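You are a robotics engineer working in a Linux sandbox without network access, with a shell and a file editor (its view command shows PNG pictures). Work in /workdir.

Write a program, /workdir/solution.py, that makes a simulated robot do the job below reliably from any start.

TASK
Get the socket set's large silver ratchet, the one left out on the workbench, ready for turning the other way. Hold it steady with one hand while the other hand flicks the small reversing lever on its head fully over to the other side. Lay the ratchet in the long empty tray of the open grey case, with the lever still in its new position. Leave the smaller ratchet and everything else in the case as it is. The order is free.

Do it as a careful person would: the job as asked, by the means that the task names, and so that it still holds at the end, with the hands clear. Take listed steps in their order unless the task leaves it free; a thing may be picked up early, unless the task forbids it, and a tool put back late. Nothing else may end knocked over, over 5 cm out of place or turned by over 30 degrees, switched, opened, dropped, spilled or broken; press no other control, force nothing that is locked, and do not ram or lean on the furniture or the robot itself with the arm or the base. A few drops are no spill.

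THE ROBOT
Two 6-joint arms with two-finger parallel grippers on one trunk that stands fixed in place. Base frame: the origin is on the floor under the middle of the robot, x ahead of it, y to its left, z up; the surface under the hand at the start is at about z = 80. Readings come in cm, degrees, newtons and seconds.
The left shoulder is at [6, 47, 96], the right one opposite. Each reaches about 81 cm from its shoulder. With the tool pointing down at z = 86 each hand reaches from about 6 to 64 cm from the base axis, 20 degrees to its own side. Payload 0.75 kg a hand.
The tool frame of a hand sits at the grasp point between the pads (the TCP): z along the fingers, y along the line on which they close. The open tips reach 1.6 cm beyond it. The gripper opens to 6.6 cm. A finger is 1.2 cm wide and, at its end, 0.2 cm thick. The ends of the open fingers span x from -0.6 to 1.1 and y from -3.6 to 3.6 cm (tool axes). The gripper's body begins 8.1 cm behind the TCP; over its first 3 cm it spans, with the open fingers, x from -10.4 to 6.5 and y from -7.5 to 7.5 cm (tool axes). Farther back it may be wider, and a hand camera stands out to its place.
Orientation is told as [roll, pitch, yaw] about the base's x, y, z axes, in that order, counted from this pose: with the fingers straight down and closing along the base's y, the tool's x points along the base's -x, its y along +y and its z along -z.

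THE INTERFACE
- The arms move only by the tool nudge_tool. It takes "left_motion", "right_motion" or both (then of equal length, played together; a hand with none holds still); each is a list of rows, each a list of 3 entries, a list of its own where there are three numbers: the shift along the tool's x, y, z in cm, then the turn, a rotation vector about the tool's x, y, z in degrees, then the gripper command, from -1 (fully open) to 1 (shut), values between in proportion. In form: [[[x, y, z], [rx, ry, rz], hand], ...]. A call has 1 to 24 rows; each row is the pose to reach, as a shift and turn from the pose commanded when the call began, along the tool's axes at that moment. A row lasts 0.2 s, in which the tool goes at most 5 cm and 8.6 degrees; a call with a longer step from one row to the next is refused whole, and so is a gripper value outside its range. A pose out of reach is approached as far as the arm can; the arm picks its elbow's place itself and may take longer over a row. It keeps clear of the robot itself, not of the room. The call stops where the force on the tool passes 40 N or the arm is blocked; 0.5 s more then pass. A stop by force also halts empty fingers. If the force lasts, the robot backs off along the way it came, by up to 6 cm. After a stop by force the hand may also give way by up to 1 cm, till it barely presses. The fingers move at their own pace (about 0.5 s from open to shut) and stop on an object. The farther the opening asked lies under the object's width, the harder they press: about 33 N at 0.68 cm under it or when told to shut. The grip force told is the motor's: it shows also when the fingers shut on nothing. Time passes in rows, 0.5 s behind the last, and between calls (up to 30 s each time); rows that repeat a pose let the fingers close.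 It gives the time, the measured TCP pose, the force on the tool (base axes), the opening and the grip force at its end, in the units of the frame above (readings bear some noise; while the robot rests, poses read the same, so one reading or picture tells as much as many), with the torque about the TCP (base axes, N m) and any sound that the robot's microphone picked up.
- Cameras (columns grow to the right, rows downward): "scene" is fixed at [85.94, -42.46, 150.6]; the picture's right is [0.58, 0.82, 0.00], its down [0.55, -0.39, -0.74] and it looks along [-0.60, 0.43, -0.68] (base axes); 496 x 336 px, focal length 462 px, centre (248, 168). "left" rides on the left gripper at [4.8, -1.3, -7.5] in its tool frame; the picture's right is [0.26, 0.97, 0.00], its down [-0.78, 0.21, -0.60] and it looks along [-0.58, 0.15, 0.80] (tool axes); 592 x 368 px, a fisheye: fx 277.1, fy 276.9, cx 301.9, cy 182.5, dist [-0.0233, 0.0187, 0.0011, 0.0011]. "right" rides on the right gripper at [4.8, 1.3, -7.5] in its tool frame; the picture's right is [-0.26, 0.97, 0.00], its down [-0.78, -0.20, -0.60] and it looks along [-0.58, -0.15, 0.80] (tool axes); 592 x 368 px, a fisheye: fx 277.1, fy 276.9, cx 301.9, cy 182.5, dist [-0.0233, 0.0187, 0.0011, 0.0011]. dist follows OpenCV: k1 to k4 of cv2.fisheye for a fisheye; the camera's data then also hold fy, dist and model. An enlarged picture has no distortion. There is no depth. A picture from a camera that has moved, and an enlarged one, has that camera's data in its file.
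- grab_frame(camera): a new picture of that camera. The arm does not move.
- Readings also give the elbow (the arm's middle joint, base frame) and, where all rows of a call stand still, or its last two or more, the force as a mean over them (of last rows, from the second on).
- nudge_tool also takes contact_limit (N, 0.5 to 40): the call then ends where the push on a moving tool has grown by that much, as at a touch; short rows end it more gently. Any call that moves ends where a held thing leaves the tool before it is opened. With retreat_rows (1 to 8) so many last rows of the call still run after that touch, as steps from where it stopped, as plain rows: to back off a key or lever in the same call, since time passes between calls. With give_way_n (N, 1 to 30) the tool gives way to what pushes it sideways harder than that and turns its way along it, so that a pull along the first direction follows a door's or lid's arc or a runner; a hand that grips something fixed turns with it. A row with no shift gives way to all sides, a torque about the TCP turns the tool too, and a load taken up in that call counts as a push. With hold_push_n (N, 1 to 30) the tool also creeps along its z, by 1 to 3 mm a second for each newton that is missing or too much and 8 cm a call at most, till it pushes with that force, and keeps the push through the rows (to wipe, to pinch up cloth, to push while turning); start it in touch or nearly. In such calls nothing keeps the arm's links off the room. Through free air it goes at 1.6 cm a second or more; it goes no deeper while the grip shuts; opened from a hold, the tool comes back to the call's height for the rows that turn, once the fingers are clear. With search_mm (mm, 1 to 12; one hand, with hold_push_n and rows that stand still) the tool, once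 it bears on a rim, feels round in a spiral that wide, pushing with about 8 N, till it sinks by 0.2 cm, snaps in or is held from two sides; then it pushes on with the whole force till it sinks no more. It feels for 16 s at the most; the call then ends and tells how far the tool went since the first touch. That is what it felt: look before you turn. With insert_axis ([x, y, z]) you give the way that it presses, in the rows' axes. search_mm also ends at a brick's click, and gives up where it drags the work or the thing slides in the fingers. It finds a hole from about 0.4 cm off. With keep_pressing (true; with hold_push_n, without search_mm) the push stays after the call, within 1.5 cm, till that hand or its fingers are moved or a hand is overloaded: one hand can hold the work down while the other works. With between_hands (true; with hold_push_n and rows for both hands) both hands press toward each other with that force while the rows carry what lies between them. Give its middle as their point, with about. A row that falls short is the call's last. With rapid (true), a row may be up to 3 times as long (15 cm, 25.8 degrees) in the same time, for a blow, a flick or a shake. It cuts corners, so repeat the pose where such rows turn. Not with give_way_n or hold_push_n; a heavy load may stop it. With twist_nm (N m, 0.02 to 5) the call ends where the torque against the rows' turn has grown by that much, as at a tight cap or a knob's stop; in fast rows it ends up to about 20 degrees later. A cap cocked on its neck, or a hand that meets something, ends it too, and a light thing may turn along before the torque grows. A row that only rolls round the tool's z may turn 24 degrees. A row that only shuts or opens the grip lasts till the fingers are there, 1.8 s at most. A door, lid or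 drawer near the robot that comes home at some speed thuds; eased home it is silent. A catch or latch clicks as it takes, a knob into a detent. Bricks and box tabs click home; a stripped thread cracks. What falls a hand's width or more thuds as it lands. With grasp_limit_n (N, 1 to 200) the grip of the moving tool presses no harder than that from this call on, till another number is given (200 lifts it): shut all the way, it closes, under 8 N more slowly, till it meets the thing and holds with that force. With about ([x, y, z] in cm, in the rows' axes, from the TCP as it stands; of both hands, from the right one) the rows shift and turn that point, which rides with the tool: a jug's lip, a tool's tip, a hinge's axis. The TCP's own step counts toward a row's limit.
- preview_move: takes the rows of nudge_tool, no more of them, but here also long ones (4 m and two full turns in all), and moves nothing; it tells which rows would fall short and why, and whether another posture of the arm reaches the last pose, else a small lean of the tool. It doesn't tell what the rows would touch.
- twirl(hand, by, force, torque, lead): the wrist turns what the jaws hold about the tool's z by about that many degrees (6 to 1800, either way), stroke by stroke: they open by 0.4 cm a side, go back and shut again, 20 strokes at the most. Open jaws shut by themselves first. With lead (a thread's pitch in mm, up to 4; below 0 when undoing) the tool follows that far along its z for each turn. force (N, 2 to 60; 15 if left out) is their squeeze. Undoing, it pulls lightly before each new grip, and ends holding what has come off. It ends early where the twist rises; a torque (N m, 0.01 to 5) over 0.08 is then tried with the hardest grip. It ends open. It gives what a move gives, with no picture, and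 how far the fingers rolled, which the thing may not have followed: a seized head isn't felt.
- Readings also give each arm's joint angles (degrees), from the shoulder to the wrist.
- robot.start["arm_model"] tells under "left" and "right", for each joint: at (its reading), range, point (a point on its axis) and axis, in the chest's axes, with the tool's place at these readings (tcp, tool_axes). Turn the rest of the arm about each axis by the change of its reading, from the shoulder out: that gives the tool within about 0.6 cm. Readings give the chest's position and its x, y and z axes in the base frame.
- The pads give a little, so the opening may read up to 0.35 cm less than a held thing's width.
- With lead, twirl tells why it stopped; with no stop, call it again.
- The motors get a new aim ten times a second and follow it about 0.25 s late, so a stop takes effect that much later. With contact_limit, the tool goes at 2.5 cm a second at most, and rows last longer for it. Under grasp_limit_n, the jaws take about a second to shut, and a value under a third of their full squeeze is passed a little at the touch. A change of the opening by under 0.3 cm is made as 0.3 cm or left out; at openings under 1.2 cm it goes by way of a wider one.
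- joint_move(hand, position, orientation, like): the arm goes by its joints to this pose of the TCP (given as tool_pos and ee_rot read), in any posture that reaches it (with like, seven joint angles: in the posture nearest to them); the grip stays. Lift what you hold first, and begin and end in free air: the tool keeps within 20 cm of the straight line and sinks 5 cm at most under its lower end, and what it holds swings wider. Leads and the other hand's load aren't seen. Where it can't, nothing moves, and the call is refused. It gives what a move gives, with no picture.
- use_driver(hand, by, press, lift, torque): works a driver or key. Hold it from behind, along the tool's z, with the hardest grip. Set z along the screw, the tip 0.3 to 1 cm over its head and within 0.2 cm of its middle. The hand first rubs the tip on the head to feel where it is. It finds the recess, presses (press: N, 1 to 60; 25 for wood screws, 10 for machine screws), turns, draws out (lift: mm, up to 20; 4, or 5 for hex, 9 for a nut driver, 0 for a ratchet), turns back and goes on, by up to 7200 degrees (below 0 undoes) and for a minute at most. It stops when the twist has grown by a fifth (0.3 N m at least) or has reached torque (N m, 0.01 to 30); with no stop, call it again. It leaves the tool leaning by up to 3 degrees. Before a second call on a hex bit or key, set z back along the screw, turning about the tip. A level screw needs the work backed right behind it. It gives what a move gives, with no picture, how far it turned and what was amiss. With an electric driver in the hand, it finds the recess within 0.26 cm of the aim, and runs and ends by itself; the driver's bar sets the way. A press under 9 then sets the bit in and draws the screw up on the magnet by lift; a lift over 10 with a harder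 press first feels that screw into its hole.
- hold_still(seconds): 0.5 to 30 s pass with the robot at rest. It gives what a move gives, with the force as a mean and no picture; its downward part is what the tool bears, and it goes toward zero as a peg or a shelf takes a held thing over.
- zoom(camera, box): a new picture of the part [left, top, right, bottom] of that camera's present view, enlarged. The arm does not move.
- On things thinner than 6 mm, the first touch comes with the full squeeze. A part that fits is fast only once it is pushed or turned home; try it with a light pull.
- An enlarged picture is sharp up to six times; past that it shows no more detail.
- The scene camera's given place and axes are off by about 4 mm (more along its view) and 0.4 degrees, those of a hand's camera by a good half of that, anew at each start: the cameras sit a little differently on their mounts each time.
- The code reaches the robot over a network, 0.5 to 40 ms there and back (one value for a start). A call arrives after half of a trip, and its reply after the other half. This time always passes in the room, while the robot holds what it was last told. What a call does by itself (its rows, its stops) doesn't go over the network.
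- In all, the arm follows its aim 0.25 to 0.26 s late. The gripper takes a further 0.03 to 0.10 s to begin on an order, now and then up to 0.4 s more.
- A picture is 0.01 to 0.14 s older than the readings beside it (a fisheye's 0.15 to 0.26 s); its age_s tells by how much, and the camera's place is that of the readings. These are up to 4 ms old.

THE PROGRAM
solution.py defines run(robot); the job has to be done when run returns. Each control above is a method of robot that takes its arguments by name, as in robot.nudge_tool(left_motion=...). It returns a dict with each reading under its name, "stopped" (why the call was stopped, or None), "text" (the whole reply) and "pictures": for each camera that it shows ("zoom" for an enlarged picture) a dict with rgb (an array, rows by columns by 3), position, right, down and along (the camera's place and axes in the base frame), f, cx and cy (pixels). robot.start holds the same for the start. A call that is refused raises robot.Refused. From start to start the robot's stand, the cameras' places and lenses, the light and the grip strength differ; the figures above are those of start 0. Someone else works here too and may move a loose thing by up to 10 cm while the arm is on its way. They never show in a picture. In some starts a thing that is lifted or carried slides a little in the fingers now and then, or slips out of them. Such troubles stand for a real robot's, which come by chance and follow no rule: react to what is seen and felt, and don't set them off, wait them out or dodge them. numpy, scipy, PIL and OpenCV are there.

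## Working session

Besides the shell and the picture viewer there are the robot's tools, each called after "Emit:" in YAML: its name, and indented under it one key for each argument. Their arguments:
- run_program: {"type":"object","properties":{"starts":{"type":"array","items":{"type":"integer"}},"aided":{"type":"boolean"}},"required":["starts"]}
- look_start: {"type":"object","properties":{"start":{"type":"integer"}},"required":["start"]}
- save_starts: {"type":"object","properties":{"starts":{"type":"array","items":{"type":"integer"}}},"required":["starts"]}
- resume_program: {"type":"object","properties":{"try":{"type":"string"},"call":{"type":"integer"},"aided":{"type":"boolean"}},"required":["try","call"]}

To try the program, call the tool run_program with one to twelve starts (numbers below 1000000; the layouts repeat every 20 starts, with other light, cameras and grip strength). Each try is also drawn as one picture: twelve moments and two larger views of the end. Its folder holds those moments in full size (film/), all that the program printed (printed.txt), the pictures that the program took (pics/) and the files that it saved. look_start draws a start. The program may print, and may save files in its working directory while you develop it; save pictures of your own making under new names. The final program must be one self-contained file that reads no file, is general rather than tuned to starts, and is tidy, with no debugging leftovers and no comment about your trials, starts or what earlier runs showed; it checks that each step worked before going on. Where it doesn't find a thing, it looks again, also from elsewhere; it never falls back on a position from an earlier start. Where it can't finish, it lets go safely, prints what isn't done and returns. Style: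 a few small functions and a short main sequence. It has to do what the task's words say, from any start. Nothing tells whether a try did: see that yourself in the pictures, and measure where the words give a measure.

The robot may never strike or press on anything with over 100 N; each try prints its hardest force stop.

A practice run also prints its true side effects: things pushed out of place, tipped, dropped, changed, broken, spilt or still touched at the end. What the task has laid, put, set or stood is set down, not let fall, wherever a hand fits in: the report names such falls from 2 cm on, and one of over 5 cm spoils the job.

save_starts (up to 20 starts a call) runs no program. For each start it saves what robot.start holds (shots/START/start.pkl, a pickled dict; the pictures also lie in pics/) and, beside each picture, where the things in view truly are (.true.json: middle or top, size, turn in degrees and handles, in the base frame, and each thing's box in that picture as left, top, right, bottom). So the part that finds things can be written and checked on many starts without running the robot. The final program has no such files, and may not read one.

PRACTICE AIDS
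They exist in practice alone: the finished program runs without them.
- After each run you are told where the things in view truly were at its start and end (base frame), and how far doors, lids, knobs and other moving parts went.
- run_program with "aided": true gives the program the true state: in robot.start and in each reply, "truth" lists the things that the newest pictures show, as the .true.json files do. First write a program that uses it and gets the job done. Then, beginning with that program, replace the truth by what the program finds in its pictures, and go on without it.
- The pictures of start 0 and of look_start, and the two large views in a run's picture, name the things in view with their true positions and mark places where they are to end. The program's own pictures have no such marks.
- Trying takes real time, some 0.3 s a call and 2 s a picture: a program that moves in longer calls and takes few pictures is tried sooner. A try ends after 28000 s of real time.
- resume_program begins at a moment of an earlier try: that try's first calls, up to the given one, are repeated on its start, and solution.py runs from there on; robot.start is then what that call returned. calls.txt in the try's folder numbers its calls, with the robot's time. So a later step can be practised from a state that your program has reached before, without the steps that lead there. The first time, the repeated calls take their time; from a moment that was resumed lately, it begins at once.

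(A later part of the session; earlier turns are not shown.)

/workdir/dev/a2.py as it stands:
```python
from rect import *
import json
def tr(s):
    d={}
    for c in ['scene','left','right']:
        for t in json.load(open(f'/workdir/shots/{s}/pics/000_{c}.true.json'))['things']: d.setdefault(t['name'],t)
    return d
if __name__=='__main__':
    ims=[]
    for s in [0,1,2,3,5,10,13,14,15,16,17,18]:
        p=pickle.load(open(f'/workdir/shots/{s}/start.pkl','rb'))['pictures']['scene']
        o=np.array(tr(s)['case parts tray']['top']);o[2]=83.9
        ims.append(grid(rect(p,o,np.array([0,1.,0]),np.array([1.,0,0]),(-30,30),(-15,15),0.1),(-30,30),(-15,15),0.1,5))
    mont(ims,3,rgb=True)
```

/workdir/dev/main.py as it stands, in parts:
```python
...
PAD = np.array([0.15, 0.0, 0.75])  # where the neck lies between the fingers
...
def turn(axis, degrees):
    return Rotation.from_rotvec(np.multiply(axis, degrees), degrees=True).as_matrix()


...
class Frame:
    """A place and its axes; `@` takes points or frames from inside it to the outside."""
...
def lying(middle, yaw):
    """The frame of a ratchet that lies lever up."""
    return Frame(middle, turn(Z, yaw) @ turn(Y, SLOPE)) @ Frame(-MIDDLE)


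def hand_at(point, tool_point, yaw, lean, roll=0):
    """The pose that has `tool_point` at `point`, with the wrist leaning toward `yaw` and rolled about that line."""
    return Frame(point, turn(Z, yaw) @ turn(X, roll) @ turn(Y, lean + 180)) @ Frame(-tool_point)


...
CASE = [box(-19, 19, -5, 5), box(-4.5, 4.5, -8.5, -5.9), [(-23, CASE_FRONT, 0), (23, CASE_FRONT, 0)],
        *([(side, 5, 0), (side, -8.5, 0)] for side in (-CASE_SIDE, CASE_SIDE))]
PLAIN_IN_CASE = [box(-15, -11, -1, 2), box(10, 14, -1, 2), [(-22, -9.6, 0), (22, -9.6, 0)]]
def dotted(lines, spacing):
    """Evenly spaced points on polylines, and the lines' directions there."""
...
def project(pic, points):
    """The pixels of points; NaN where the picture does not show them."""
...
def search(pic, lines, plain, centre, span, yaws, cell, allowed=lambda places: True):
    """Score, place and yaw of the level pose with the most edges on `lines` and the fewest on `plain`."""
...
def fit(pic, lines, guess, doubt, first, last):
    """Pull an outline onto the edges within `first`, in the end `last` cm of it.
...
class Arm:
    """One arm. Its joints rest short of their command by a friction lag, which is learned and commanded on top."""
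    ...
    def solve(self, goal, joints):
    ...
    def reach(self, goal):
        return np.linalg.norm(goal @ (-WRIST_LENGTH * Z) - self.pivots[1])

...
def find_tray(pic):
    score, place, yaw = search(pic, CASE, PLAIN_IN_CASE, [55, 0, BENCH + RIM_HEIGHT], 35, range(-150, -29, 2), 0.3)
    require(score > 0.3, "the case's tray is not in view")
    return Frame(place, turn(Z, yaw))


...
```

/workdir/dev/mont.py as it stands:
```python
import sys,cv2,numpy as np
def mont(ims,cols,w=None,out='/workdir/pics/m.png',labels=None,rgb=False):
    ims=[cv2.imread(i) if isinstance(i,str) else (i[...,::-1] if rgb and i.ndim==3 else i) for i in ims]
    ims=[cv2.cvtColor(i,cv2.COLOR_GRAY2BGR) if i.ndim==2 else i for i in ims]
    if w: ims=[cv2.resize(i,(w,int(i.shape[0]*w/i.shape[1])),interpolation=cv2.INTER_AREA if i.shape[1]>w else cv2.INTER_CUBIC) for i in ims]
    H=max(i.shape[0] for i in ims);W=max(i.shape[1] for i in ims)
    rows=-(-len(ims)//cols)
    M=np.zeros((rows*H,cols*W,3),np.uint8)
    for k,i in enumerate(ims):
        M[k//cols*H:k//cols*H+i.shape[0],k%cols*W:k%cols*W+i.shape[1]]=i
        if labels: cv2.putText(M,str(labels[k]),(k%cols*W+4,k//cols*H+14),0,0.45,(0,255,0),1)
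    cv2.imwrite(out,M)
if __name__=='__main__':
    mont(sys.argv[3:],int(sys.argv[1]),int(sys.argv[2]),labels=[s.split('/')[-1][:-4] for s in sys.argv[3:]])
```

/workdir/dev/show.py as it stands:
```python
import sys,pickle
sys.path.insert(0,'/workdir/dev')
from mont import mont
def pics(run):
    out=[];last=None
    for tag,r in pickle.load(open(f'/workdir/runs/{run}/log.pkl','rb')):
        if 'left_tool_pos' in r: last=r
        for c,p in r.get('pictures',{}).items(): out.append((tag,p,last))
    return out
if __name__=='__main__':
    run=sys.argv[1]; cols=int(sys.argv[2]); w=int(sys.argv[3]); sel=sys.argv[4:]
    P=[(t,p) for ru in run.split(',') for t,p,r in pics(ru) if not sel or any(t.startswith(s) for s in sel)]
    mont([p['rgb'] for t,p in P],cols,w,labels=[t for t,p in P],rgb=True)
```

```bash
cd /workdir; cat runs/007_start2/notes.txt | cut -c1-190; cd dev; python show.py 007_start2 3 592 62 63 80 81 82 87 88 89
```

```text
  2     left at [ 26.04  26.13 100.1 ] miss [0.04 0.13 0.1 ] lag [ 0.36 -0.3   0.23 -0.24 -0.24  0.72] F [9.3, -8.4, 4.8] w 6.6
  3     right at [ 26.   -25.98  99.96] miss [ 0.    0.02 -0.04] lag [ 0.1  -0.66  0.28 -0.29 -0.15  0.75] F [10.5, 8.7, 2.6] w 6.6
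  4 TRUE ratchet [39.5, -4.4, 81.3] -80.0 3 [80.0, 82.7]
  4 TRUE lever [38.4, 1.7, 82.4] [0.01, -0.06, 1.0] -24.0
  4 find_tray <[63.1 -1.5 83.9] yaw -90.0 n [0. 0.]> 
  4 plan_laying 20 6 
  4 search_ratchet <[38.49  0.56 82.36] yaw -76.0 n [ 0.01 -0.06]> 0.46 
  5     right fingers 6.6 6.6 0.0 [ 25.98 -26.    99.94] [9.5, 7.3, 2.5]
  6     right at [39.31 -3.39 95.87] miss [ 0.03  0.03 -0.13] lag [ 0.04  0.28  0.13  0.42 -0.71 -0.46] F [-10.3, -12.4, -0.5] w 6.6
  7 search_ratchet <[38.57  1.59 82.36] yaw -79.0 n [ 0.01 -0.06]> 0.66 
  7 fit <[38.59  1.41 82.24] yaw -78.8 n [ 0.01 -0.06]> 0.90 
  8     right at [39.75 -5.15 90.17] miss [-0.01  0.4   0.48] lag [-0.31  0.44  0.77  0.71 -0.7  -0.77] F [1.2, 1.6, 7.4] w 6.6
  9 search_ratchet <[38.35  1.89 82.23] yaw -78.8 n [ 0.01 -0.06]> 0.62 
  9 fit <[38.35  1.61 82.07] yaw -78.8 n [ 0.01 -0.06]> 0.87 
 10     right at [39.54 -5.4  84.49] miss [ 0.01 -0.05 -0.04] lag [-0.24  0.49  0.41 -0.4  -0.22  0.15] F [3.6, 2.0, 6.3] w 6.6
 11 search_ratchet <[38.35  1.73 82.07] yaw -78.8 n [ 0.01 -0.06]> 0.49 
 11 fit <[38.28  1.83 82.07] yaw -78.6 n [ 0.01 -0.06]> 0.99 
 12     right fingers 3.0 3.0 0.0 [39.58 -5.52 84.32] [-3.2, -3.8, 3.0]
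 13     right at [39.32 -5.12 82.38] miss [-0.17  0.    0.05] lag [-0.12  0.59 -0.09  1.23 -0.32 -1.74] F [-5.9, -7.0, 5.5] w 3.0
 14     right at [39.3  -5.11 82.21] miss [-0.02  0.01 -0.02] lag [-0.13  0.57 -0.09  1.1  -0.35 -1.54] F [-6.2, -7.4, 5.9] w 3.0
 15     right at [39.27 -5.1  82.01] miss [-0.03  0.01 -0.05] lag [-0.14  0.5  -0.06  1.08 -0.41 -1.52] F [-8.5, -7.9, 6.4] w 3.0
 16     right at [39.3  -5.07 82.  ] miss [0.03 0.03 0.14] lag [-0.14  0.62  0.08  1.56 -0.59 -2.03] F [-6.1, -7.2, 5.5] w 3.0
 17     right at [39.32 -5.   81.92] miss [0.02 0.07 0.07] lag [-0.18  0.65  0.1   1.26 -0.48 -1.74] F [-4.8, -6.3, 7.0] w 3.0
 18     right at [39.34 -4.97 81.93] miss [0.02 0.03 0.16] lag [-0.15  0.82  0.08  1.03 -0.53 -1.42] F [-4.5, -4.5, 7.3] w 3.0
 18 touch right True [39.34 -4.97 81.93] lowest 80.63
 19     right fingers 0 1.05 22.8 [39.38 -4.88 81.87] [-2.1, -2.5, 6.3]
 21 TRUE ratchet [39.7, -4.4, 81.4] -79.0 3 [80.0, 82.7]
 21 TRUE lever [38.5, 1.8, 82.4] [0.0, -0.06, 1.0] -24.0
 21 search_ratchet <[38.64  2.07 82.07] yaw -78.6 n [ 0.01 -0.06]> 0.33 
 21 fit <[38.47  2.2  81.98] yaw -77.6 n [ 0.01 -0.06]> 0.99 
 21 grasp <[38.47  2.2  81.98] yaw -77.6 n [ 0.01 -0.06]> 
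 21 bring_within_reach <[38.47  2.2  81.98] yaw -77.6 n [ 0.01 -0.06]> 
 22     left fingers 5.4 5.4 0.0 [ 25.96  26.23 100.07] [0.4, -0.9, -4.7]
 23     left at [38.18  2.35 88.56] miss [-0.22 -0.12  0.11] lag [ 0.1   0.79 -0.41  0.09  0.15  0.25] F [-12.8, 14.9, -1.2] w 5.4
 24 TRUE ratchet [39.7, -4.4, 81.3] -79.0 3 [80.0, 82.7]
 24 TRUE lever [38.5, 1.8, 82.4] [0.01, -0.06, 1.0] -24.0
 24 fit <[38.54  2.03 82.  ] yaw -79.1 n [ 0.01 -0.07]> 0.99 
 24 see_head  
 24 lever_angle -24 
 24 fit <[38.26  2.32 88.81] yaw -77.8 n [ 0.08 -0.36]> 1.00 
 24 see_fingertip [-0.22  2.63  1.39] 
 25     left at [40.04  1.81 86.19] miss [-0.29 -0.07 -0.13] lag [-0.2   0.7  -0.4   0.3  -0.02 -0.53] F [-14.6, 15.5, 0.8] w 5.4
 26 fit <[38.39  2.02 82.08] yaw -79.1 n [ 0.01 -0.07]> 1.00 
 26 see_head  tip at [ 0.63 -1.05  2.8 ]
 27     left at [40.37  1.78 84.88] miss [ 0.19 -0.09  0.19] lag [-0.16  0.49  1.    0.61 -0.82 -0.53] F [3.1, -3.7, 6.0] w 5.4
 28 TRUE lever [38.5, 1.8, 82.4] [0.0, -0.06, 1.0] -24.0
 28 fit <[38.28  2.   82.08] yaw -79.0 n [ 0.01 -0.07]> 1.00 
 28 see_head  tip at [ 0.81 -0.61  1.49]
 29     left at [40.06  1.93 83.79] miss [-0.01  0.07  0.  ] lag [ 0.06  0.6   0.83  0.83 -0.75 -0.51] F [3.9, -2.8, 6.4] w 5.4
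 30 fit <[38.24  1.94 82.1 ] yaw -79.0 n [ 0.02 -0.08]> 1.00 
 30 see_head  tip at [ 0.65 -0.83  0.37]
 31     left at [39.97  1.99 83.58] miss [-0.09  0.06 -0.06] lag [ 0.02  0.74  0.44  0.82 -0.47 -0.6 ] F [2.4, 0.8, 7.0] w 5.4
 32     left at [39.98  1.95 83.57] miss [ 0.01 -0.04  0.14] lag [ 0.01  0.84  0.52  0.78 -0.57 -0.6 ] F [1.3, -0.5, 7.7] w 5.4
 33     left at [39.99  1.87 83.6 ] miss [ 0.01 -0.08  0.18] lag [ 0.07  0.95  0.62  0.36 -0.65 -0.38] F [-0.7, 2.1, 8.0] w 5.4
 33 touch left True [39.99  1.87 83.6 ] lowest 83.20
 34 fit <[38.21  1.91 82.11] yaw -79.0 n [ 0.02 -0.08]> 0.99 
 34 see_head  tip at [ 0.7  -0.88  0.18]
 35     left fingers 4.4 4.41 0.7 [39.88  1.74 83.54] [3.7, -2.1, 9.6]
 36     left fingers 4.0 4.05 0.6 [39.78  1.6  83.54] [5.8, -6.5, 9.4]
 37     left fingers 3.6 3.6 0.9 [39.61  1.5  83.54] [-0.7, -2.3, 8.2]
 38     left fingers 3.2 3.27 2.2 [39.54  1.44 83.52] [0.4, -2.7, 9.5]
 39     left fingers 2.8 2.85 2.1 [39.4   1.34 83.53] [-0.4, -1.3, 8.2]
 40     left fingers 2.4 2.52 2.1 [39.31  1.28 83.53] [4.0, -8.9, 10.7]
 41     left fingers 2.0 2.13 2.4 [39.21  1.22 83.56] [-1.4, -4.0, 8.8]
 42     left fingers 1.6 1.74 2.1 [39.12  1.18 83.55] [-2.2, -3.1, 7.9]
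 43     left fingers 1.2 1.29 1.8 [39.2   1.2  83.56] [-7.3, 3.1, 5.4]
 44 !! None [('heard', 'click')]
 44     left fingers 0.8 0.87 1.7 [39.25  1.22 83.57] [-2.2, -2.1, 7.4]
 45     left fingers 1.67 1.65 0.1 [39.25  1.21 83.58] [-0.1, 0.3, -1.9]
 46     left at [39.56  1.97 84.91] miss [ 0.31  0.76 -1.67] lag [-0.19 -1.63 -0.88  0.    0.69  0.05] F [-2.3, 2.7, -9.9] w 1.65
 47     left fingers 5.4 5.37 0.1 [39.57  1.96 84.94] [-2.4, 2.3, -0.5]
 48     left at [38.18  2.19 88.7 ] miss [0.   0.1  0.12] lag [ 0.14 -1.63  0.71  0.18 -0.15  0.09] F [13.3, -15.3, -4.6] w 5.37
 49 TRUE ratchet [39.7, -4.4, 81.3] -81.0 3 [80.0, 82.7]
 49 TRUE lever [38.8, 1.8, 82.4] [0.01, -0.06, 1.0] 24.0
 49 fit <[38.73  2.15 82.09] yaw -80.6 n [ 0.02 -0.08]> 0.99 
 49 see_head  tip at [-0.2  -3.17  5.24]
 49 lever_angle 22 
 50     left at [ 25.83  25.97 100.49] miss [-0.17 -0.03  0.49] lag [-0.17 -0.17  0.17 -0.31  0.56 -0.05] F [9.5, -9.1, 2.4] w 5.37
 50 flick <[38.73  2.15 82.09] yaw -80.6 n [ 0.02 -0.08]> 
 51     right at [38.98 -5.46 85.48] miss [-0.42 -0.57 -2.04] lag [-0.07 -2.4  -0.14  0.82 -0.48 -0.5 ] F [-0.3, 1.5, -13.4] w 1.05
 52     right at [62.77 -8.2  86.59] miss [-0.08  0.09 -0.93] lag [-0.19 -0.67  0.47 -0.4  -0.61  0.25] F [-31.1, -17.1, -3.4] w 1.05
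 53 TRUE ratchet [63.1, -7.5, 86.2] -96.0 28 [84.3, 88.1]
 53 TRUE lever [64.1, -1.2, 86.5] [0.48, -0.02, 0.88] 24.0
 55     right at [63.02 -8.22 84.07] miss [0.17 0.07 0.45] lag [-0.11 -0.49  1.06  0.07 -0.85 -0.43] F [3.9, 2.5, 2.5] w 1.05
 56     right at [63.02 -8.23 83.81] miss [ 0.   -0.01 -0.11] lag [-0.11 -0.67  1.25  0.15 -0.99 -0.44] F [0.9, 0.3, 3.3] w 1.05
 57     right at [63.02 -8.22 83.78] miss [0.   0.01 0.12] lag [-0.11 -0.48  1.07  0.07 -0.86 -0.43] F [4.4, 1.9, 3.7] w 1.05
 58     right at [62.93 -8.27 83.51] miss [-0.09 -0.05 -0.12] lag [-0.1  -0.36  0.65 -0.03 -0.74 -0.16] F [5.6, 3.6, 2.8] w 1.05
 59     right at [62.93 -8.31 83.3 ] miss [ 0.   -0.04 -0.06] lag [-0.07 -0.39  0.61 -0.05 -0.76 -0.18] F [5.5, 2.7, 1.6] w 1.05
 60     right at [62.92 -8.33 83.22] miss [-0.01 -0.02  0.07] lag [-0.06 -0.27  0.52 -0.05 -0.78 -0.18] F [-1.3, -0.9, 2.4] w 1.05
 61     right at [62.96 -8.3  83.17] miss [0.04 0.03 0.1 ] lag [-0.07 -0.23  0.57 -0.02 -0.71 -0.36] F [-1.0, 0.0, 3.1] w 1.05
 62     right at [62.97 -8.27 83.15] miss [0.01 0.03 0.13] lag [-0.07 -0.18  0.7  -0.08 -0.84 -0.39] F [-12.9, -7.8, 3.5] w 1.05
 63     right at [62.98 -8.25 83.08] miss [0.01 0.02 0.08] lag [-0.07 -0.12  0.71 -0.11 -0.85 -0.51] F [-15.0, -9.2, 3.7] w 1.05
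 64     right at [63.03 -8.23 82.96] miss [0.05 0.02 0.03] lag [-0.08 -0.2   0.9  -0.02 -0.85 -0.61] F [-17.5, -11.1, 3.9] w 1.05
 65     right at [63.02 -8.29 82.79] miss [-0.01 -0.06 -0.02] lag [-0.04 -0.14  0.76 -0.06 -0.85 -0.61] F [-21.7, -12.1, 3.6] w 1.05
 66     right at [63.06 -8.24 82.73] miss [0.04 0.05 0.09] lag [-0.04 -0.14  0.86 -0.19 -0.8  -0.42] F [-3.4, -1.7, 5.4] w 1.05
 67     right at [63.1  -8.23 82.69] miss [0.04 0.01 0.11] lag [-0.06 -0.02  0.79 -0.07 -0.65 -0.54] F [-0.9, -1.3, 5.0] w 1.05
 67 touch right True [63.1  -8.23 82.69] lowest 81.42
 69 TRUE ratchet [63.5, -7.6, 82.3] -97.0 28 [80.4, 84.1]
 69 TRUE lever [64.5, -1.4, 83.1] [0.47, -0.08, 0.88] 24.0
 71     right fingers 2.0 2.04 0.1 [63.15 -8.35 82.55] [-18.4, -10.9, -1.9]
 72     right at [63.02 -8.46 86.94] miss [-0.13 -0.11 -1.61] lag [-0.07 -2.63  0.34 -0.34 -0.38  0.15] F [8.6, 4.7, -7.9] w 2.04
 73     right fingers 6.6 6.6 0.1 [63.   -8.45 87.11] [-1.3, 0.2, -7.3]
 74     right at [63.22 -4.48 92.81] miss [ 0.09 -0.17 -0.04] lag [ 0.1  -0.48  0.44 -0.28 -0.55  0.2 ] F [-5.9, -3.8, 0.5] w 6.6
 75 TRUE ratchet [64.0, -7.7, 82.0] -97.0 46 [79.8, 84.2]
 75 TRUE lever [65.2, -1.5, 82.7] [0.71, -0.12, 0.69] 24.0
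 75 search_ratchet <[64.94 -1.78 83.16] yaw -97.0 n [-0.01 -0.06]> 0.45 
 75 fit <[64.84 -1.88 83.06] yaw -96.1 n [-0.01 -0.06]> 0.87 
 76 fit <[64.79 -1.92 83.  ] yaw -96.5 n [-0.01 -0.06]> 0.97 
 76 lever_angle -16 
 77     right at [ 26.21 -25.93 100.35] miss [0.21 0.07 0.35] lag [ 0.27 -0.81  0.66 -0.3   0.17  0.7 ] F [10.6, 7.9, 1.7] w 6.6Traceback (most recent call last):
  File "/workdir/dev/show.py", line 13, in <module>
    mont([p['rgb'] for t,p in P],cols,w,labels=[t for t,p in P],rgb=True)
    ~~~~^^^^^^^^^^^^^^^^^^^^^^^^^^^^^^^^^^^^^^^^^^^^^^^^^^^^^^^^^^^^^^^^^
  File "/workdir/dev/mont.py", line 6, in mont
    H=max(i.shape[0] for i in ims);W=max(i.shape[1] for i in ims)
ValueError: max() iterable argument is empty
```

View /workdir/runs/007_start2/film.png

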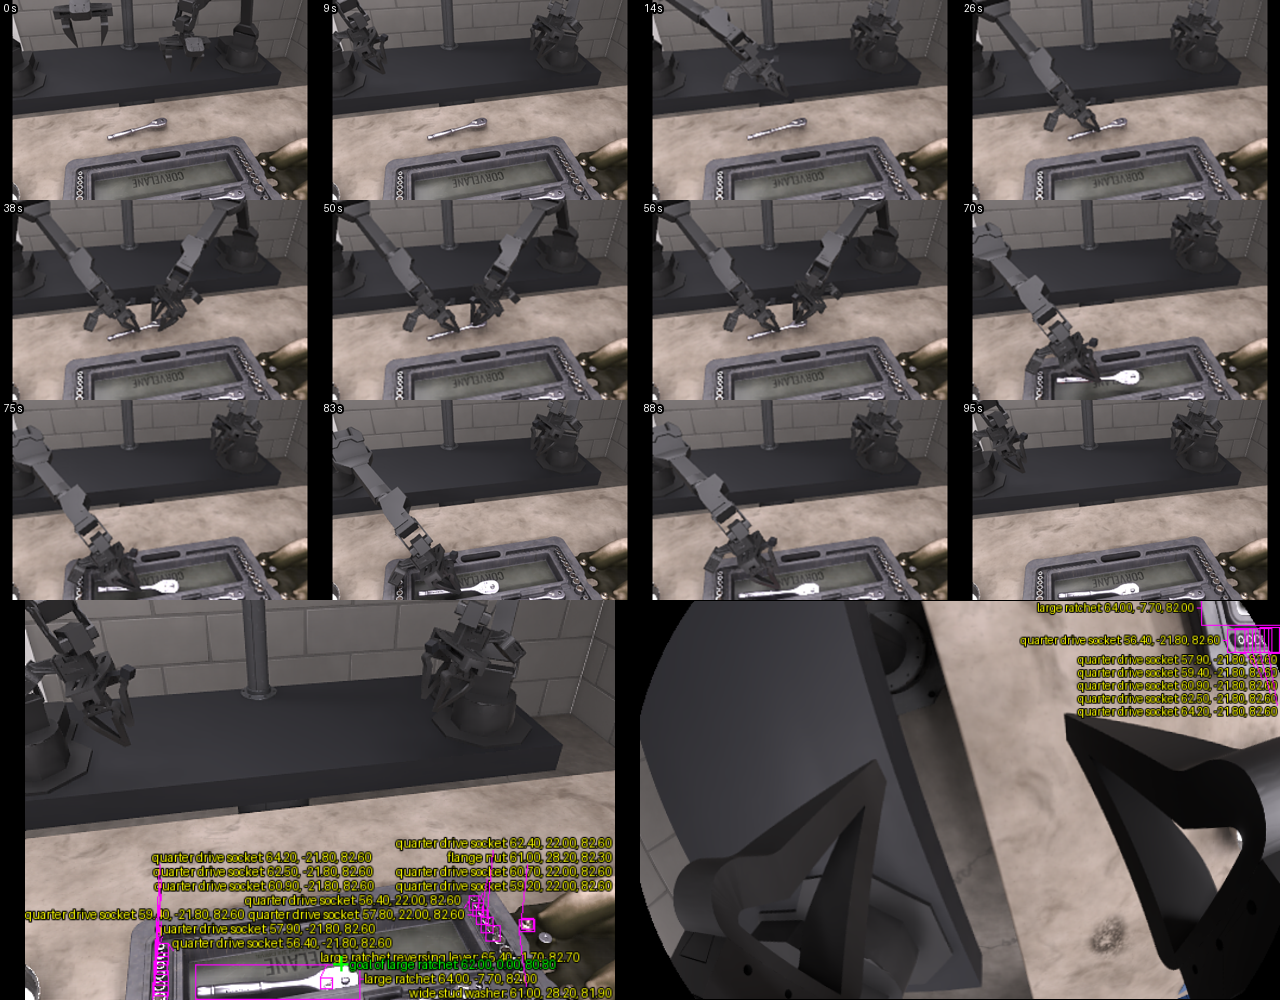

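```bash
cd /workdir/dev; python - <<'E'
import pickle,numpy as np
from main import *
np.set_printoptions(precision=2,suppress=True,linewidth=200)
L=pickle.load(open('/workdir/runs/007_start2/log.pkl','rb'))
for tag,r in L:
    if 'right_ee_rot' in r and (tag=='start' or int(''.join(c for c in tag if c.isdigit())) in (5,17,19,49,50,51,54,66,67,70)):
        ax=Rotation.from_euler("xyz", r["right_ee_rot"], degrees=True).as_matrix() @ turn(Y, 180)
        print(tag,r['right_tool_pos'],r['right_ee_rot'],'y',ax[:,1],'z',ax[:,2],r['right_joint angles'])
        for t in r.get('truth') or []:
            if t['name']=='large ratchet reversing lever': print('    ',t['pivot'],t['axis'])
print([t for t,r in L if 'pictures' in r and r['pictures']][:100])
E
python show.py 007_start2 3 592 52r 53s 68s 69r 74r 75r; cat /workdir/runs/007_start2/calls.txt | sed -n 55,66p | cut -c1-200
```

```text
start [31.32, -16.51, 109.25] [-0.5, 0.3, 0.1] y [-0.    1.   -0.01] z [-0.01 -0.01 -1.  ] [50.3, 8.2, 0.0, 73.4, 0.0, 99.0, 50.1]
     [38.4, 1.7, 82.4] [0.01, -0.06, 1.0]
5 [39.31, -3.39, 95.87] [22.5, 27.5, -64.7] y [0.91 0.24 0.34] z [ 0.16  0.55 -0.82] [47.4, 20.3, 0.0, 88.8, 22.7, 41.0, 104.4]
     [38.4, 1.7, 82.4] [0.01, -0.06, 1.0]
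17 [39.34, -4.97, 81.93] [22.7, 28.4, -67.6] y [0.92 0.18 0.34] z [ 0.19  0.55 -0.81] [46.3, 31.5, 0.0, 101.1, 45.7, 20.0, 80.0]
     [38.4, 1.7, 82.4] [0.01, -0.06, 1.0]
19 [39.4, -4.89, 81.87] [22.9, 28.7, -67.3] y [0.92 0.18 0.34] z [ 0.19  0.56 -0.81] [46.3, 31.7, 0.0, 101.1, 47.3, 19.8, 78.2]
     [38.5, 1.8, 82.4] [0.0, -0.06, 1.0]
49 [39.49, -4.95, 81.87] [22.7, 28.9, -67.9] y [0.92 0.17 0.34] z [ 0.19  0.56 -0.81] [46.1, 31.7, 0.0, 101.1, 47.7, 19.8, 78.3]
     [38.8, 1.8, 82.4] [0.01, -0.06, 1.0]
50 [38.98, -5.46, 85.48] [19.9, 27.4, -68.6] y [0.93 0.2  0.3 ] z [ 0.16  0.53 -0.83] [46.1, 27.0, 0.0, 99.7, 33.7, 26.9, 92.8]
     [38.3, 1.5, 85.0] [-0.04, 0.11, 0.99]
51 [62.77, -8.2, 86.59] [22.0, 28.1, -82.8] y [ 0.94 -0.06  0.33] z [ 0.32  0.48 -0.82] [30.1, 57.8, 0.0, 39.9, 19.2, 51.7, 110.5]
     [64.1, -1.2, 86.5] [0.48, -0.02, 0.88]
54 [63.02, -8.22, 84.07] [23.1, 28.4, -82.8] y [ 0.94 -0.07  0.35] z [ 0.33  0.48 -0.81] [30.0, 59.1, 0.0, 42.7, 20.2, 46.8, 109.0]
     [64.5, -1.3, 84.1] [0.46, -0.03, 0.89]
66 [63.1, -8.23, 82.69] [23.4, 28.7, -82.9] y [ 0.93 -0.08  0.35] z [ 0.34  0.49 -0.81] [30.0, 60.0, 0.0, 43.6, 21.1, 44.7, 108.0]
     [64.5, -1.3, 83.1] [0.46, -0.08, 0.88]
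67 [63.09, -8.23, 82.67] [23.2, 28.8, -83.2] y [ 0.94 -0.08  0.35] z [ 0.34  0.49 -0.81] [30.0, 60.0, 0.0, 43.6, 21.1, 44.6, 108.2]
     [64.5, -1.4, 83.1] [0.47, -0.08, 0.88]
70 [63.15, -8.35, 82.55] [23.2, 28.6, -83.4] y [ 0.93 -0.08  0.35] z [ 0.34  0.48 -0.81] [29.9, 60.1, 0.0, 43.7, 20.8, 44.6, 108.4]
     [65.2, -1.5, 82.7] [0.71, -0.12, 0.69]
['start', '3scene', '6right', '8right', '10right', '20right', '23leftz', '25leftz', '27leftz', '29leftz', '33leftz', '48leftz', '52right', '53scene', '68scene', '69right', '74right', '75rightz']
55 72.2 s nudge_tool
56 73.1 s nudge_tool
57 74.0 s nudge_tool
58 75.0 s nudge_tool
59 75.9 s nudge_tool
60 76.8 s nudge_tool
61 77.7 s nudge_tool
62 78.6 s nudge_tool
63 79.5 s nudge_tool
64 80.5 s nudge_tool
65 81.4 s nudge_tool
66 82.3 s nudge_tool
```

View /workdir/pics/m.png

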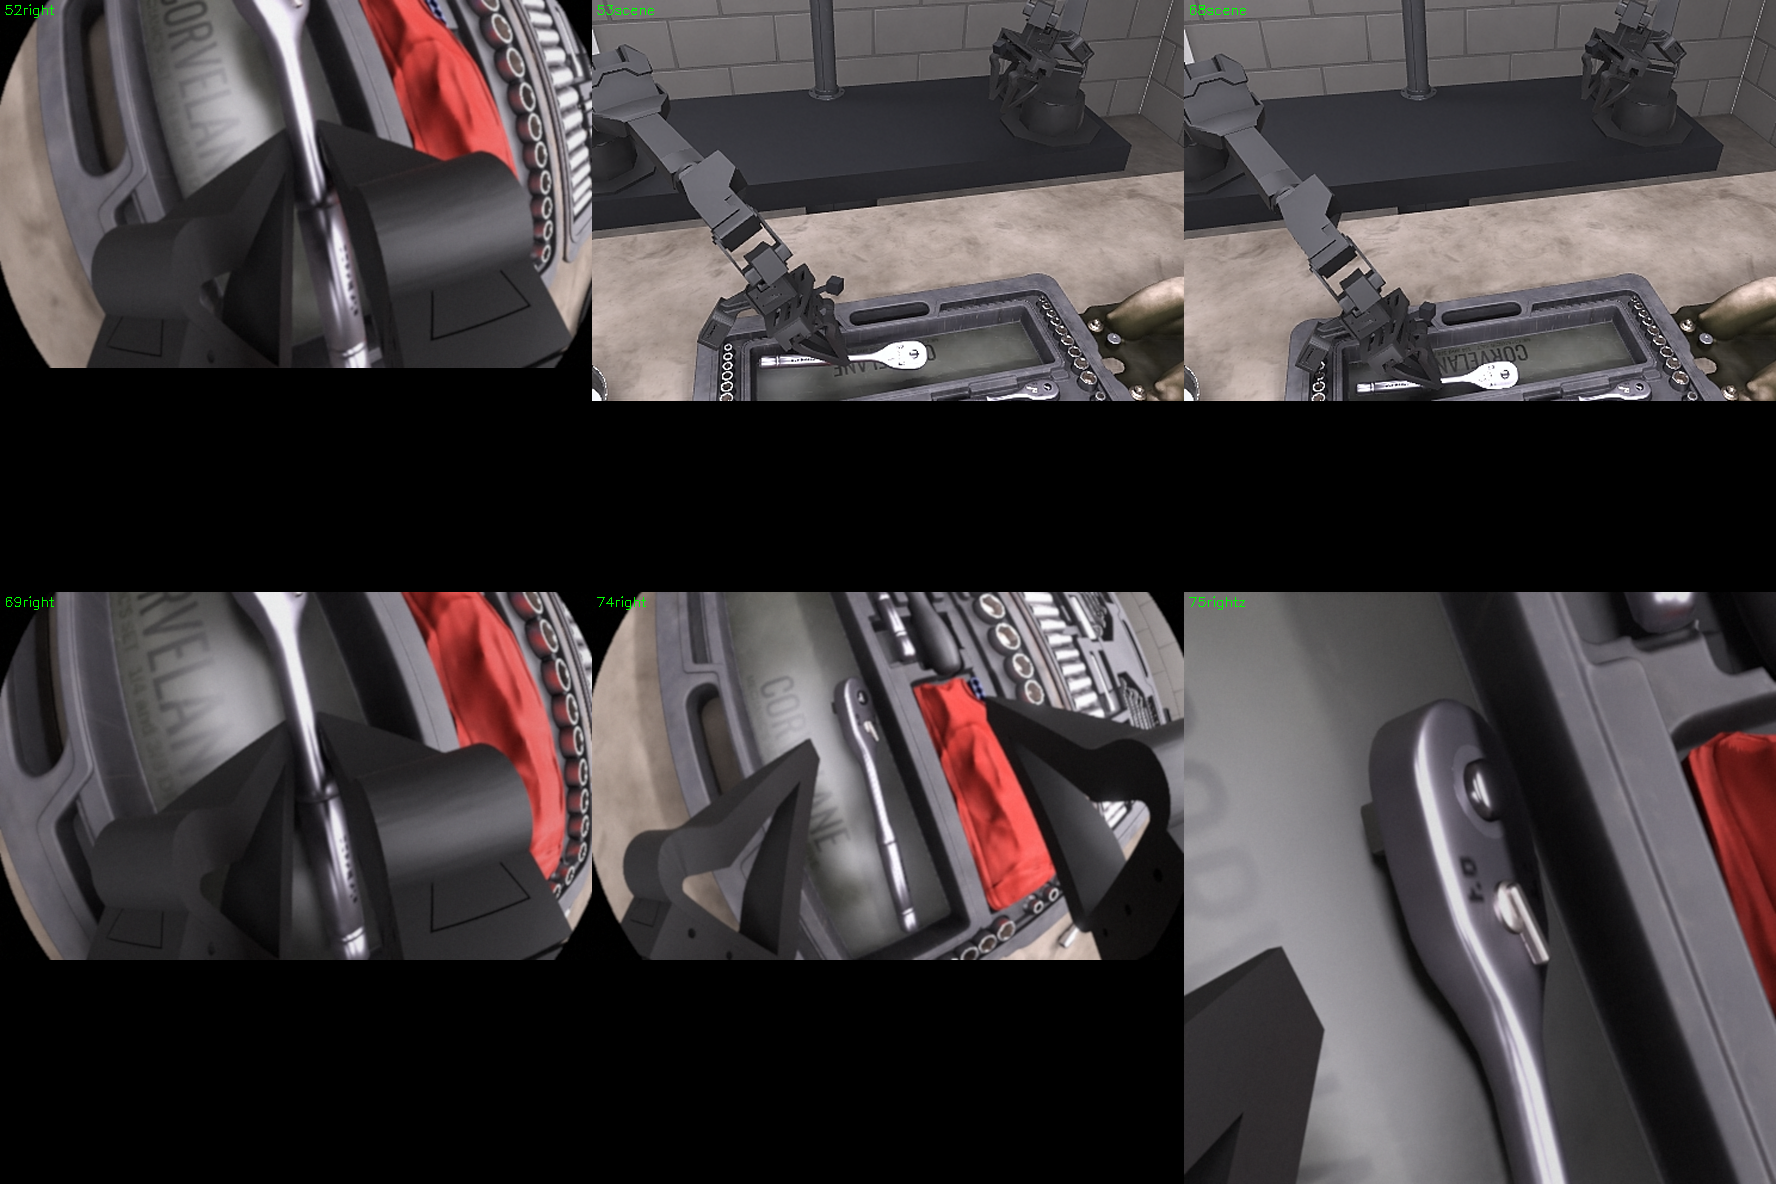

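```bash
cd /workdir/dev; cat > ov.py <<'E'
import pickle,numpy as np,cv2
from main import *
import main
from show import pics
from mont import mont
np.set_printoptions(precision=2,suppress=True,linewidth=200)
def draw(pic,sets,k=2):
    im=cv2.resize(pic['rgb'],None,fx=k,fy=k,interpolation=cv2.INTER_CUBIC)
    for lines,fr,col in sets:
        P,_=dotted(lines,0.4 if k>1 else 0.2)
        for u in project(pic,fr@P):
            if np.isfinite(u).all(): cv2.circle(im,(int(u[0]*k),int(u[1]*k)),1,col,-1)
    return im
def rectified(pic,fr,xr,yr,res,z=0):
    xs=np.arange(*xr,res); ys=np.arange(*yr,res)[::-1]
    G=fr@(xs[None,:,None]*X+ys[:,None,None]*Y+z*Z)
    uv=np.nan_to_num(project(pic,G),nan=-9).astype(np.float32)-0.5
    return cv2.remap(pic['rgb'],uv,None,cv2.INTER_CUBIC)
def marks(im,xr,yr,res,step=1):
    im=im.copy()
    for x in np.arange(np.ceil(xr[0]),xr[1],step):
        for y in np.arange(np.ceil(yr[0]),yr[1],step):
            cv2.circle(im,(int((x-xr[0])/res),int((yr[1]-y)/res)),2 if x%5==0 and y%5==0 else 1,(255,255,0) if x%5==0 and y%5==0 else (0,255,0),-1)
    return im
E
python - <<'E'
from ov import *
P={t:p for t,p,r in pics('007_start2')}
true=Frame([61.95,0,83.9],turn(Z,-90))
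ims=[]
for t in ('52right','74right'):
    s,pl,yaw=search(P[t],CASE,PLAIN_IN_CASE,np.array([63.1,-1.5,83.9]),12,range(-110,-69,2),0.2)
    f,sh=fit(P[t],CASE,Frame(pl,turn(Z,yaw)),[1,1,0.4,1,1,2],0.8,0.25)
    print(s,pl,yaw,f.pos,f.yaw,sh)
    ims.append(marks(rectified(P[t],true,(-22,26),(-14,12),0.04),(-22,26),(-14,12),0.04))
mont(ims,1,rgb=True)
E
```

```text
0.11389829 [57.3 -8.9 83.9] -110 [57.31 -8.91 83.86] -110.37586186150142 0.0
0.20488721 [62.3 -0.1 83.9] -90 [62.16 -0.27 83.81] -89.12234778940575 0.8522727272727273
```

View /workdir/pics/m.png

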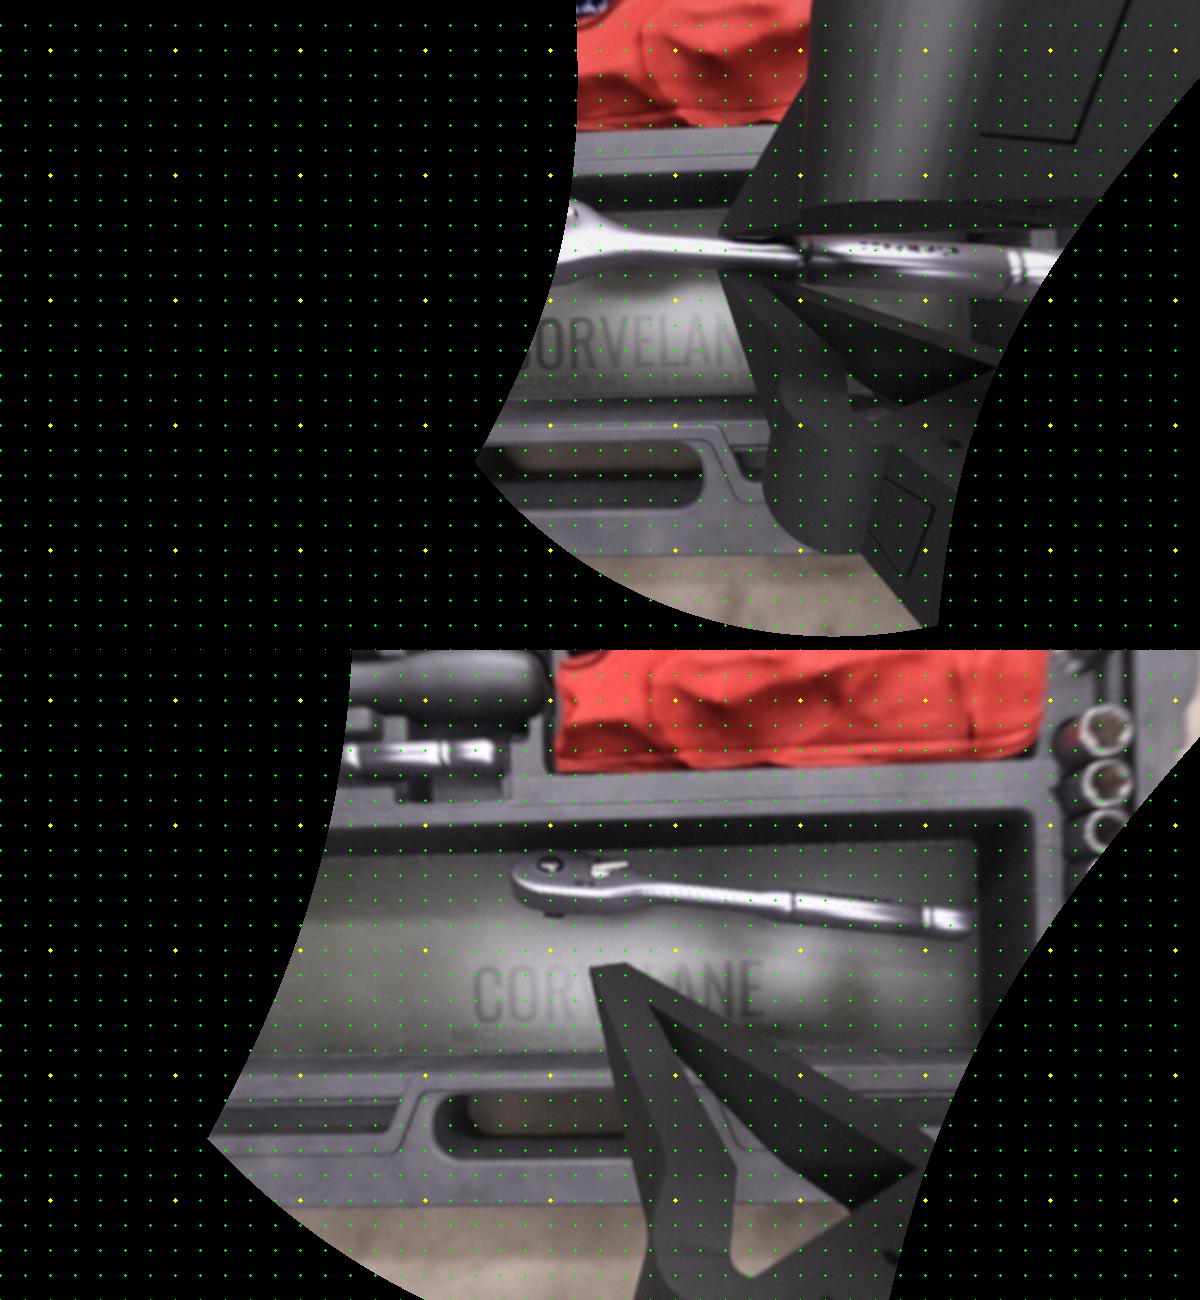

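```bash
cd /workdir/dev; python - <<'E'
from ov import *
class R: pass
r=R(); r.start=pickle.load(open('/workdir/shots/2/start.pkl','rb'))
m=r.start['arm_model']['right']; print(m['range'], m['point'])
a=Arm(r,'right')
def hold(ratchet,along,lean,roll,above=0):
    return hand_at(ratchet@[along,0,-0.7],PAD+above*(turn(Y,-lean)@Z),ratchet.yaw,lean,roll)
q0=np.array([46,31,100,20,30,90.])
for name,piv,tr in (('L0',(33.4,-8.3),(56.9,-10)),('L1',(43.4,-13.3),(66.9,-15)),('L2',(38.4,1.7),(61.9,0)),('L3',(33.4,-3.3),(56.9,-5)),('L4',(38.4,-3.3),(61.9,-5))):
    tray=Frame([*tr,83.9],turn(Z,-90)); rat=Frame([*piv,82.4],turn(Z,-80)@turn(Y,3.3))
    for lean,roll,shift in ((20,0,3),(28,0,6),(28,10,6),(28,18,6),(28,24,6),(24,28,6)):
        g=lying(tray@[shift,-0.4,-1.8],-92)
        p=hold(g,5.2,lean,roll); ph=hold(g,5.2,lean,roll,5.5)
        s='%s lean %d roll %d shift %d reach %.1f %.1f'%(name,lean,roll,shift,a.reach(p),a.reach(ph))
        if a.reach(ph)<60: s+=' tray q %s'%a.solve(p,np.array([30,57,44,20,50,108.])).round(0)
        s+=' pick q %s'%a.solve(hold(rat,5.2,lean,roll),q0).round(0)
        print(s)
E
```

```text
[[-175.0, 175.0], [-104.0, 70.0], [0.0, 0.0], [2.0, 178.0], [-175.0, 175.0], [-105.0, 126.0], [-175.0, 175.0]] [[6.0, -47.0, -4.81], [6.0, -47.0, 0.0], [6.0, -47.0, 0.0], [12.5, -39.17, 28.84], [25.14, -23.95, 31.77], [31.46, -16.33, 33.24], [31.39, -16.42, 22.76]]
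L0 lean 20 roll 0 shift 3 reach 57.8 58.5 tray q [ 29.  56.  46.  18.  68. 115.] pick q [ 42.  24. 109.  27.  40. 102.]
L0 lean 28 roll 0 shift 6 reach 55.1 55.8 tray q [ 24.  50.  61.  29.  60. 103.] pick q [ 39.  24. 112.  42.  38.  86.]
L0 lean 28 roll 10 shift 6 reach 52.2 52.1 tray q [25. 44. 72. 29. 46. 98.] pick q [ 41.  20. 119.  49.  26.  77.]
L0 lean 28 roll 18 shift 6 reach 50.0 49.2 tray q [27. 41. 80. 30. 34. 93.] pick q [ 43.  19. 124.  63.  16.  61.]
L0 lean 28 roll 24 shift 6 reach 48.4 47.1 tray q [28. 39. 85. 32. 25. 88.] pick q [ 45.  18. 127.  91.  10.  31.]
L0 lean 24 roll 28 shift 6 reach 47.8 46.2 tray q [30. 38. 87. 20. 21. 99.] pick q [ 48.  17. 128. 119.   4.   4.]
L1 lean 20 roll 0 shift 3 reach 64.7 65.4 pick q [29. 31. 95. 25. 50. 93.]
L1 lean 28 roll 0 shift 6 reach 62.8 63.4 pick q [25. 32. 97. 37. 50. 81.]
L1 lean 28 roll 10 shift 6 reach 59.7 59.5 tray q [ 17.  65.  30.  25.  67. 100.] pick q [ 26.  28. 105.  42.  37.  72.]
L1 lean 28 roll 18 shift 6 reach 57.4 56.4 tray q [18. 57. 49. 27. 51. 93.] pick q [ 28.  25. 111.  52.  28.  59.]
L1 lean 28 roll 24 shift 6 reach 55.7 54.1 tray q [18. 53. 58. 29. 41. 87.] pick q [ 28.  24. 115.  66.  21.  43.]
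L1 lean 24 roll 28 shift 6 reach 54.8 52.9 tray q [20. 51. 62. 22. 35. 92.] pick q [ 31.  23. 118.  69.  14.  41.]
L2 lean 20 roll 0 shift 3 reach 67.2 67.9 pick q [ 47.  40.  78.  21.  51. 115.]
L2 lean 28 roll 0 shift 6 reach 64.1 64.7 pick q [ 44.  39.  84.  33.  46. 103.]
L2 lean 28 roll 10 shift 6 reach 61.4 61.2 pick q [ 46.  35.  92.  32.  33. 100.]
L2 lean 28 roll 18 shift 6 reach 59.3 58.5 tray q [ 33.  64.  35.  17.  52. 114.] pick q [48. 33. 97. 32. 22. 97.]
L2 lean 28 roll 24 shift 6 reach 57.8 56.5 tray q [ 34.  59.  46.  15.  41. 112.] pick q [ 50.  32. 101.  34.  14.  93.]
L2 lean 24 roll 28 shift 6 reach 57.5 55.9 tray q [ 36.  58.  48.   5.  38. 119.] pick q [ 52.  31. 102.   4.  11. 122.]
L3 lean 20 roll 0 shift 3 reach 60.3 61.1 pick q [ 47.  29. 100.  24.  42. 110.]
L3 lean 28 roll 0 shift 6 reach 57.3 58.0 tray q [ 28.  55.  49.  27.  63. 111.] pick q [ 44.  28. 104.  39.  38.  95.]
L3 lean 28 roll 10 shift 6 reach 54.5 54.4 tray q [ 30.  49.  63.  25.  48. 106.] pick q [ 47.  25. 111.  42.  26.  89.]
L3 lean 28 roll 18 shift 6 reach 52.4 51.7 tray q [ 32.  45.  71.  24.  36. 103.] pick q [ 49.  23. 115.  48.  15.  80.]
L3 lean 28 roll 24 shift 6 reach 50.9 49.6 tray q [ 33.  43.  77.  24.  27. 101.] pick q [ 51.  22. 119.  66.   8.  61.]
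L3 lean 24 roll 28 shift 6 reach 50.5 49.0 tray q [ 35.  42.  78.  10.  24. 113.] pick q [ 54.  22. 119.  -2.   2. 130.]
L4 lean 20 roll 0 shift 3 reach 64.6 65.3 pick q [ 42.  34.  90.  23.  48. 108.]
L4 lean 28 roll 0 shift 6 reach 61.7 62.3 pick q [40. 33. 94. 36. 44. 95.]
L4 lean 28 roll 10 shift 6 reach 58.9 58.7 tray q [ 28.  61.  38.  23.  60. 109.] pick q [ 42.  30. 101.  38.  31.  89.]
L4 lean 28 roll 18 shift 6 reach 56.7 55.9 tray q [ 29.  55.  52.  22.  45. 105.] pick q [ 43.  28. 107.  43.  21.  81.]
L4 lean 28 roll 24 shift 6 reach 55.2 53.8 tray q [ 30.  52.  60.  21.  36. 102.] pick q [ 45.  27. 111.  54.  13.  69.]
L4 lean 24 roll 28 shift 6 reach 54.7 53.0 tray q [ 32.  51.  62.  11.  32. 110.] pick q [ 48.  26. 112.  30.   7.  93.]
```

```bash
cd /workdir/dev; python - <<'E'
from ov import *
from a2 import tr
acc=0;n=0;errs=[]
xr,yr=(-45,45),(-42,10)
for s in range(40):
    p=pickle.load(open(f'/workdir/shots/{s}/start.pkl','rb'))['pictures']['scene']
    o=np.array(tr(s)['case parts tray']['top']);o[2]=83.9
    t=find_tray(p); errs.append(t.pos-o)
    im=rectified(p,t,xr,yr,0.06).astype(np.float32)
    m=(im.sum(2,keepdims=True)>0)
    acc=acc+im; n=n+m
print(np.mean(errs,0),np.std(errs,0))
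im=(acc/np.maximum(n,1)).astype(np.uint8)
mont([marks(im,xr,yr,0.06)],1,rgb=True)
E
```

```text
[0.26 0.01 0.  ] [0.6  0.65 0.  ]
```

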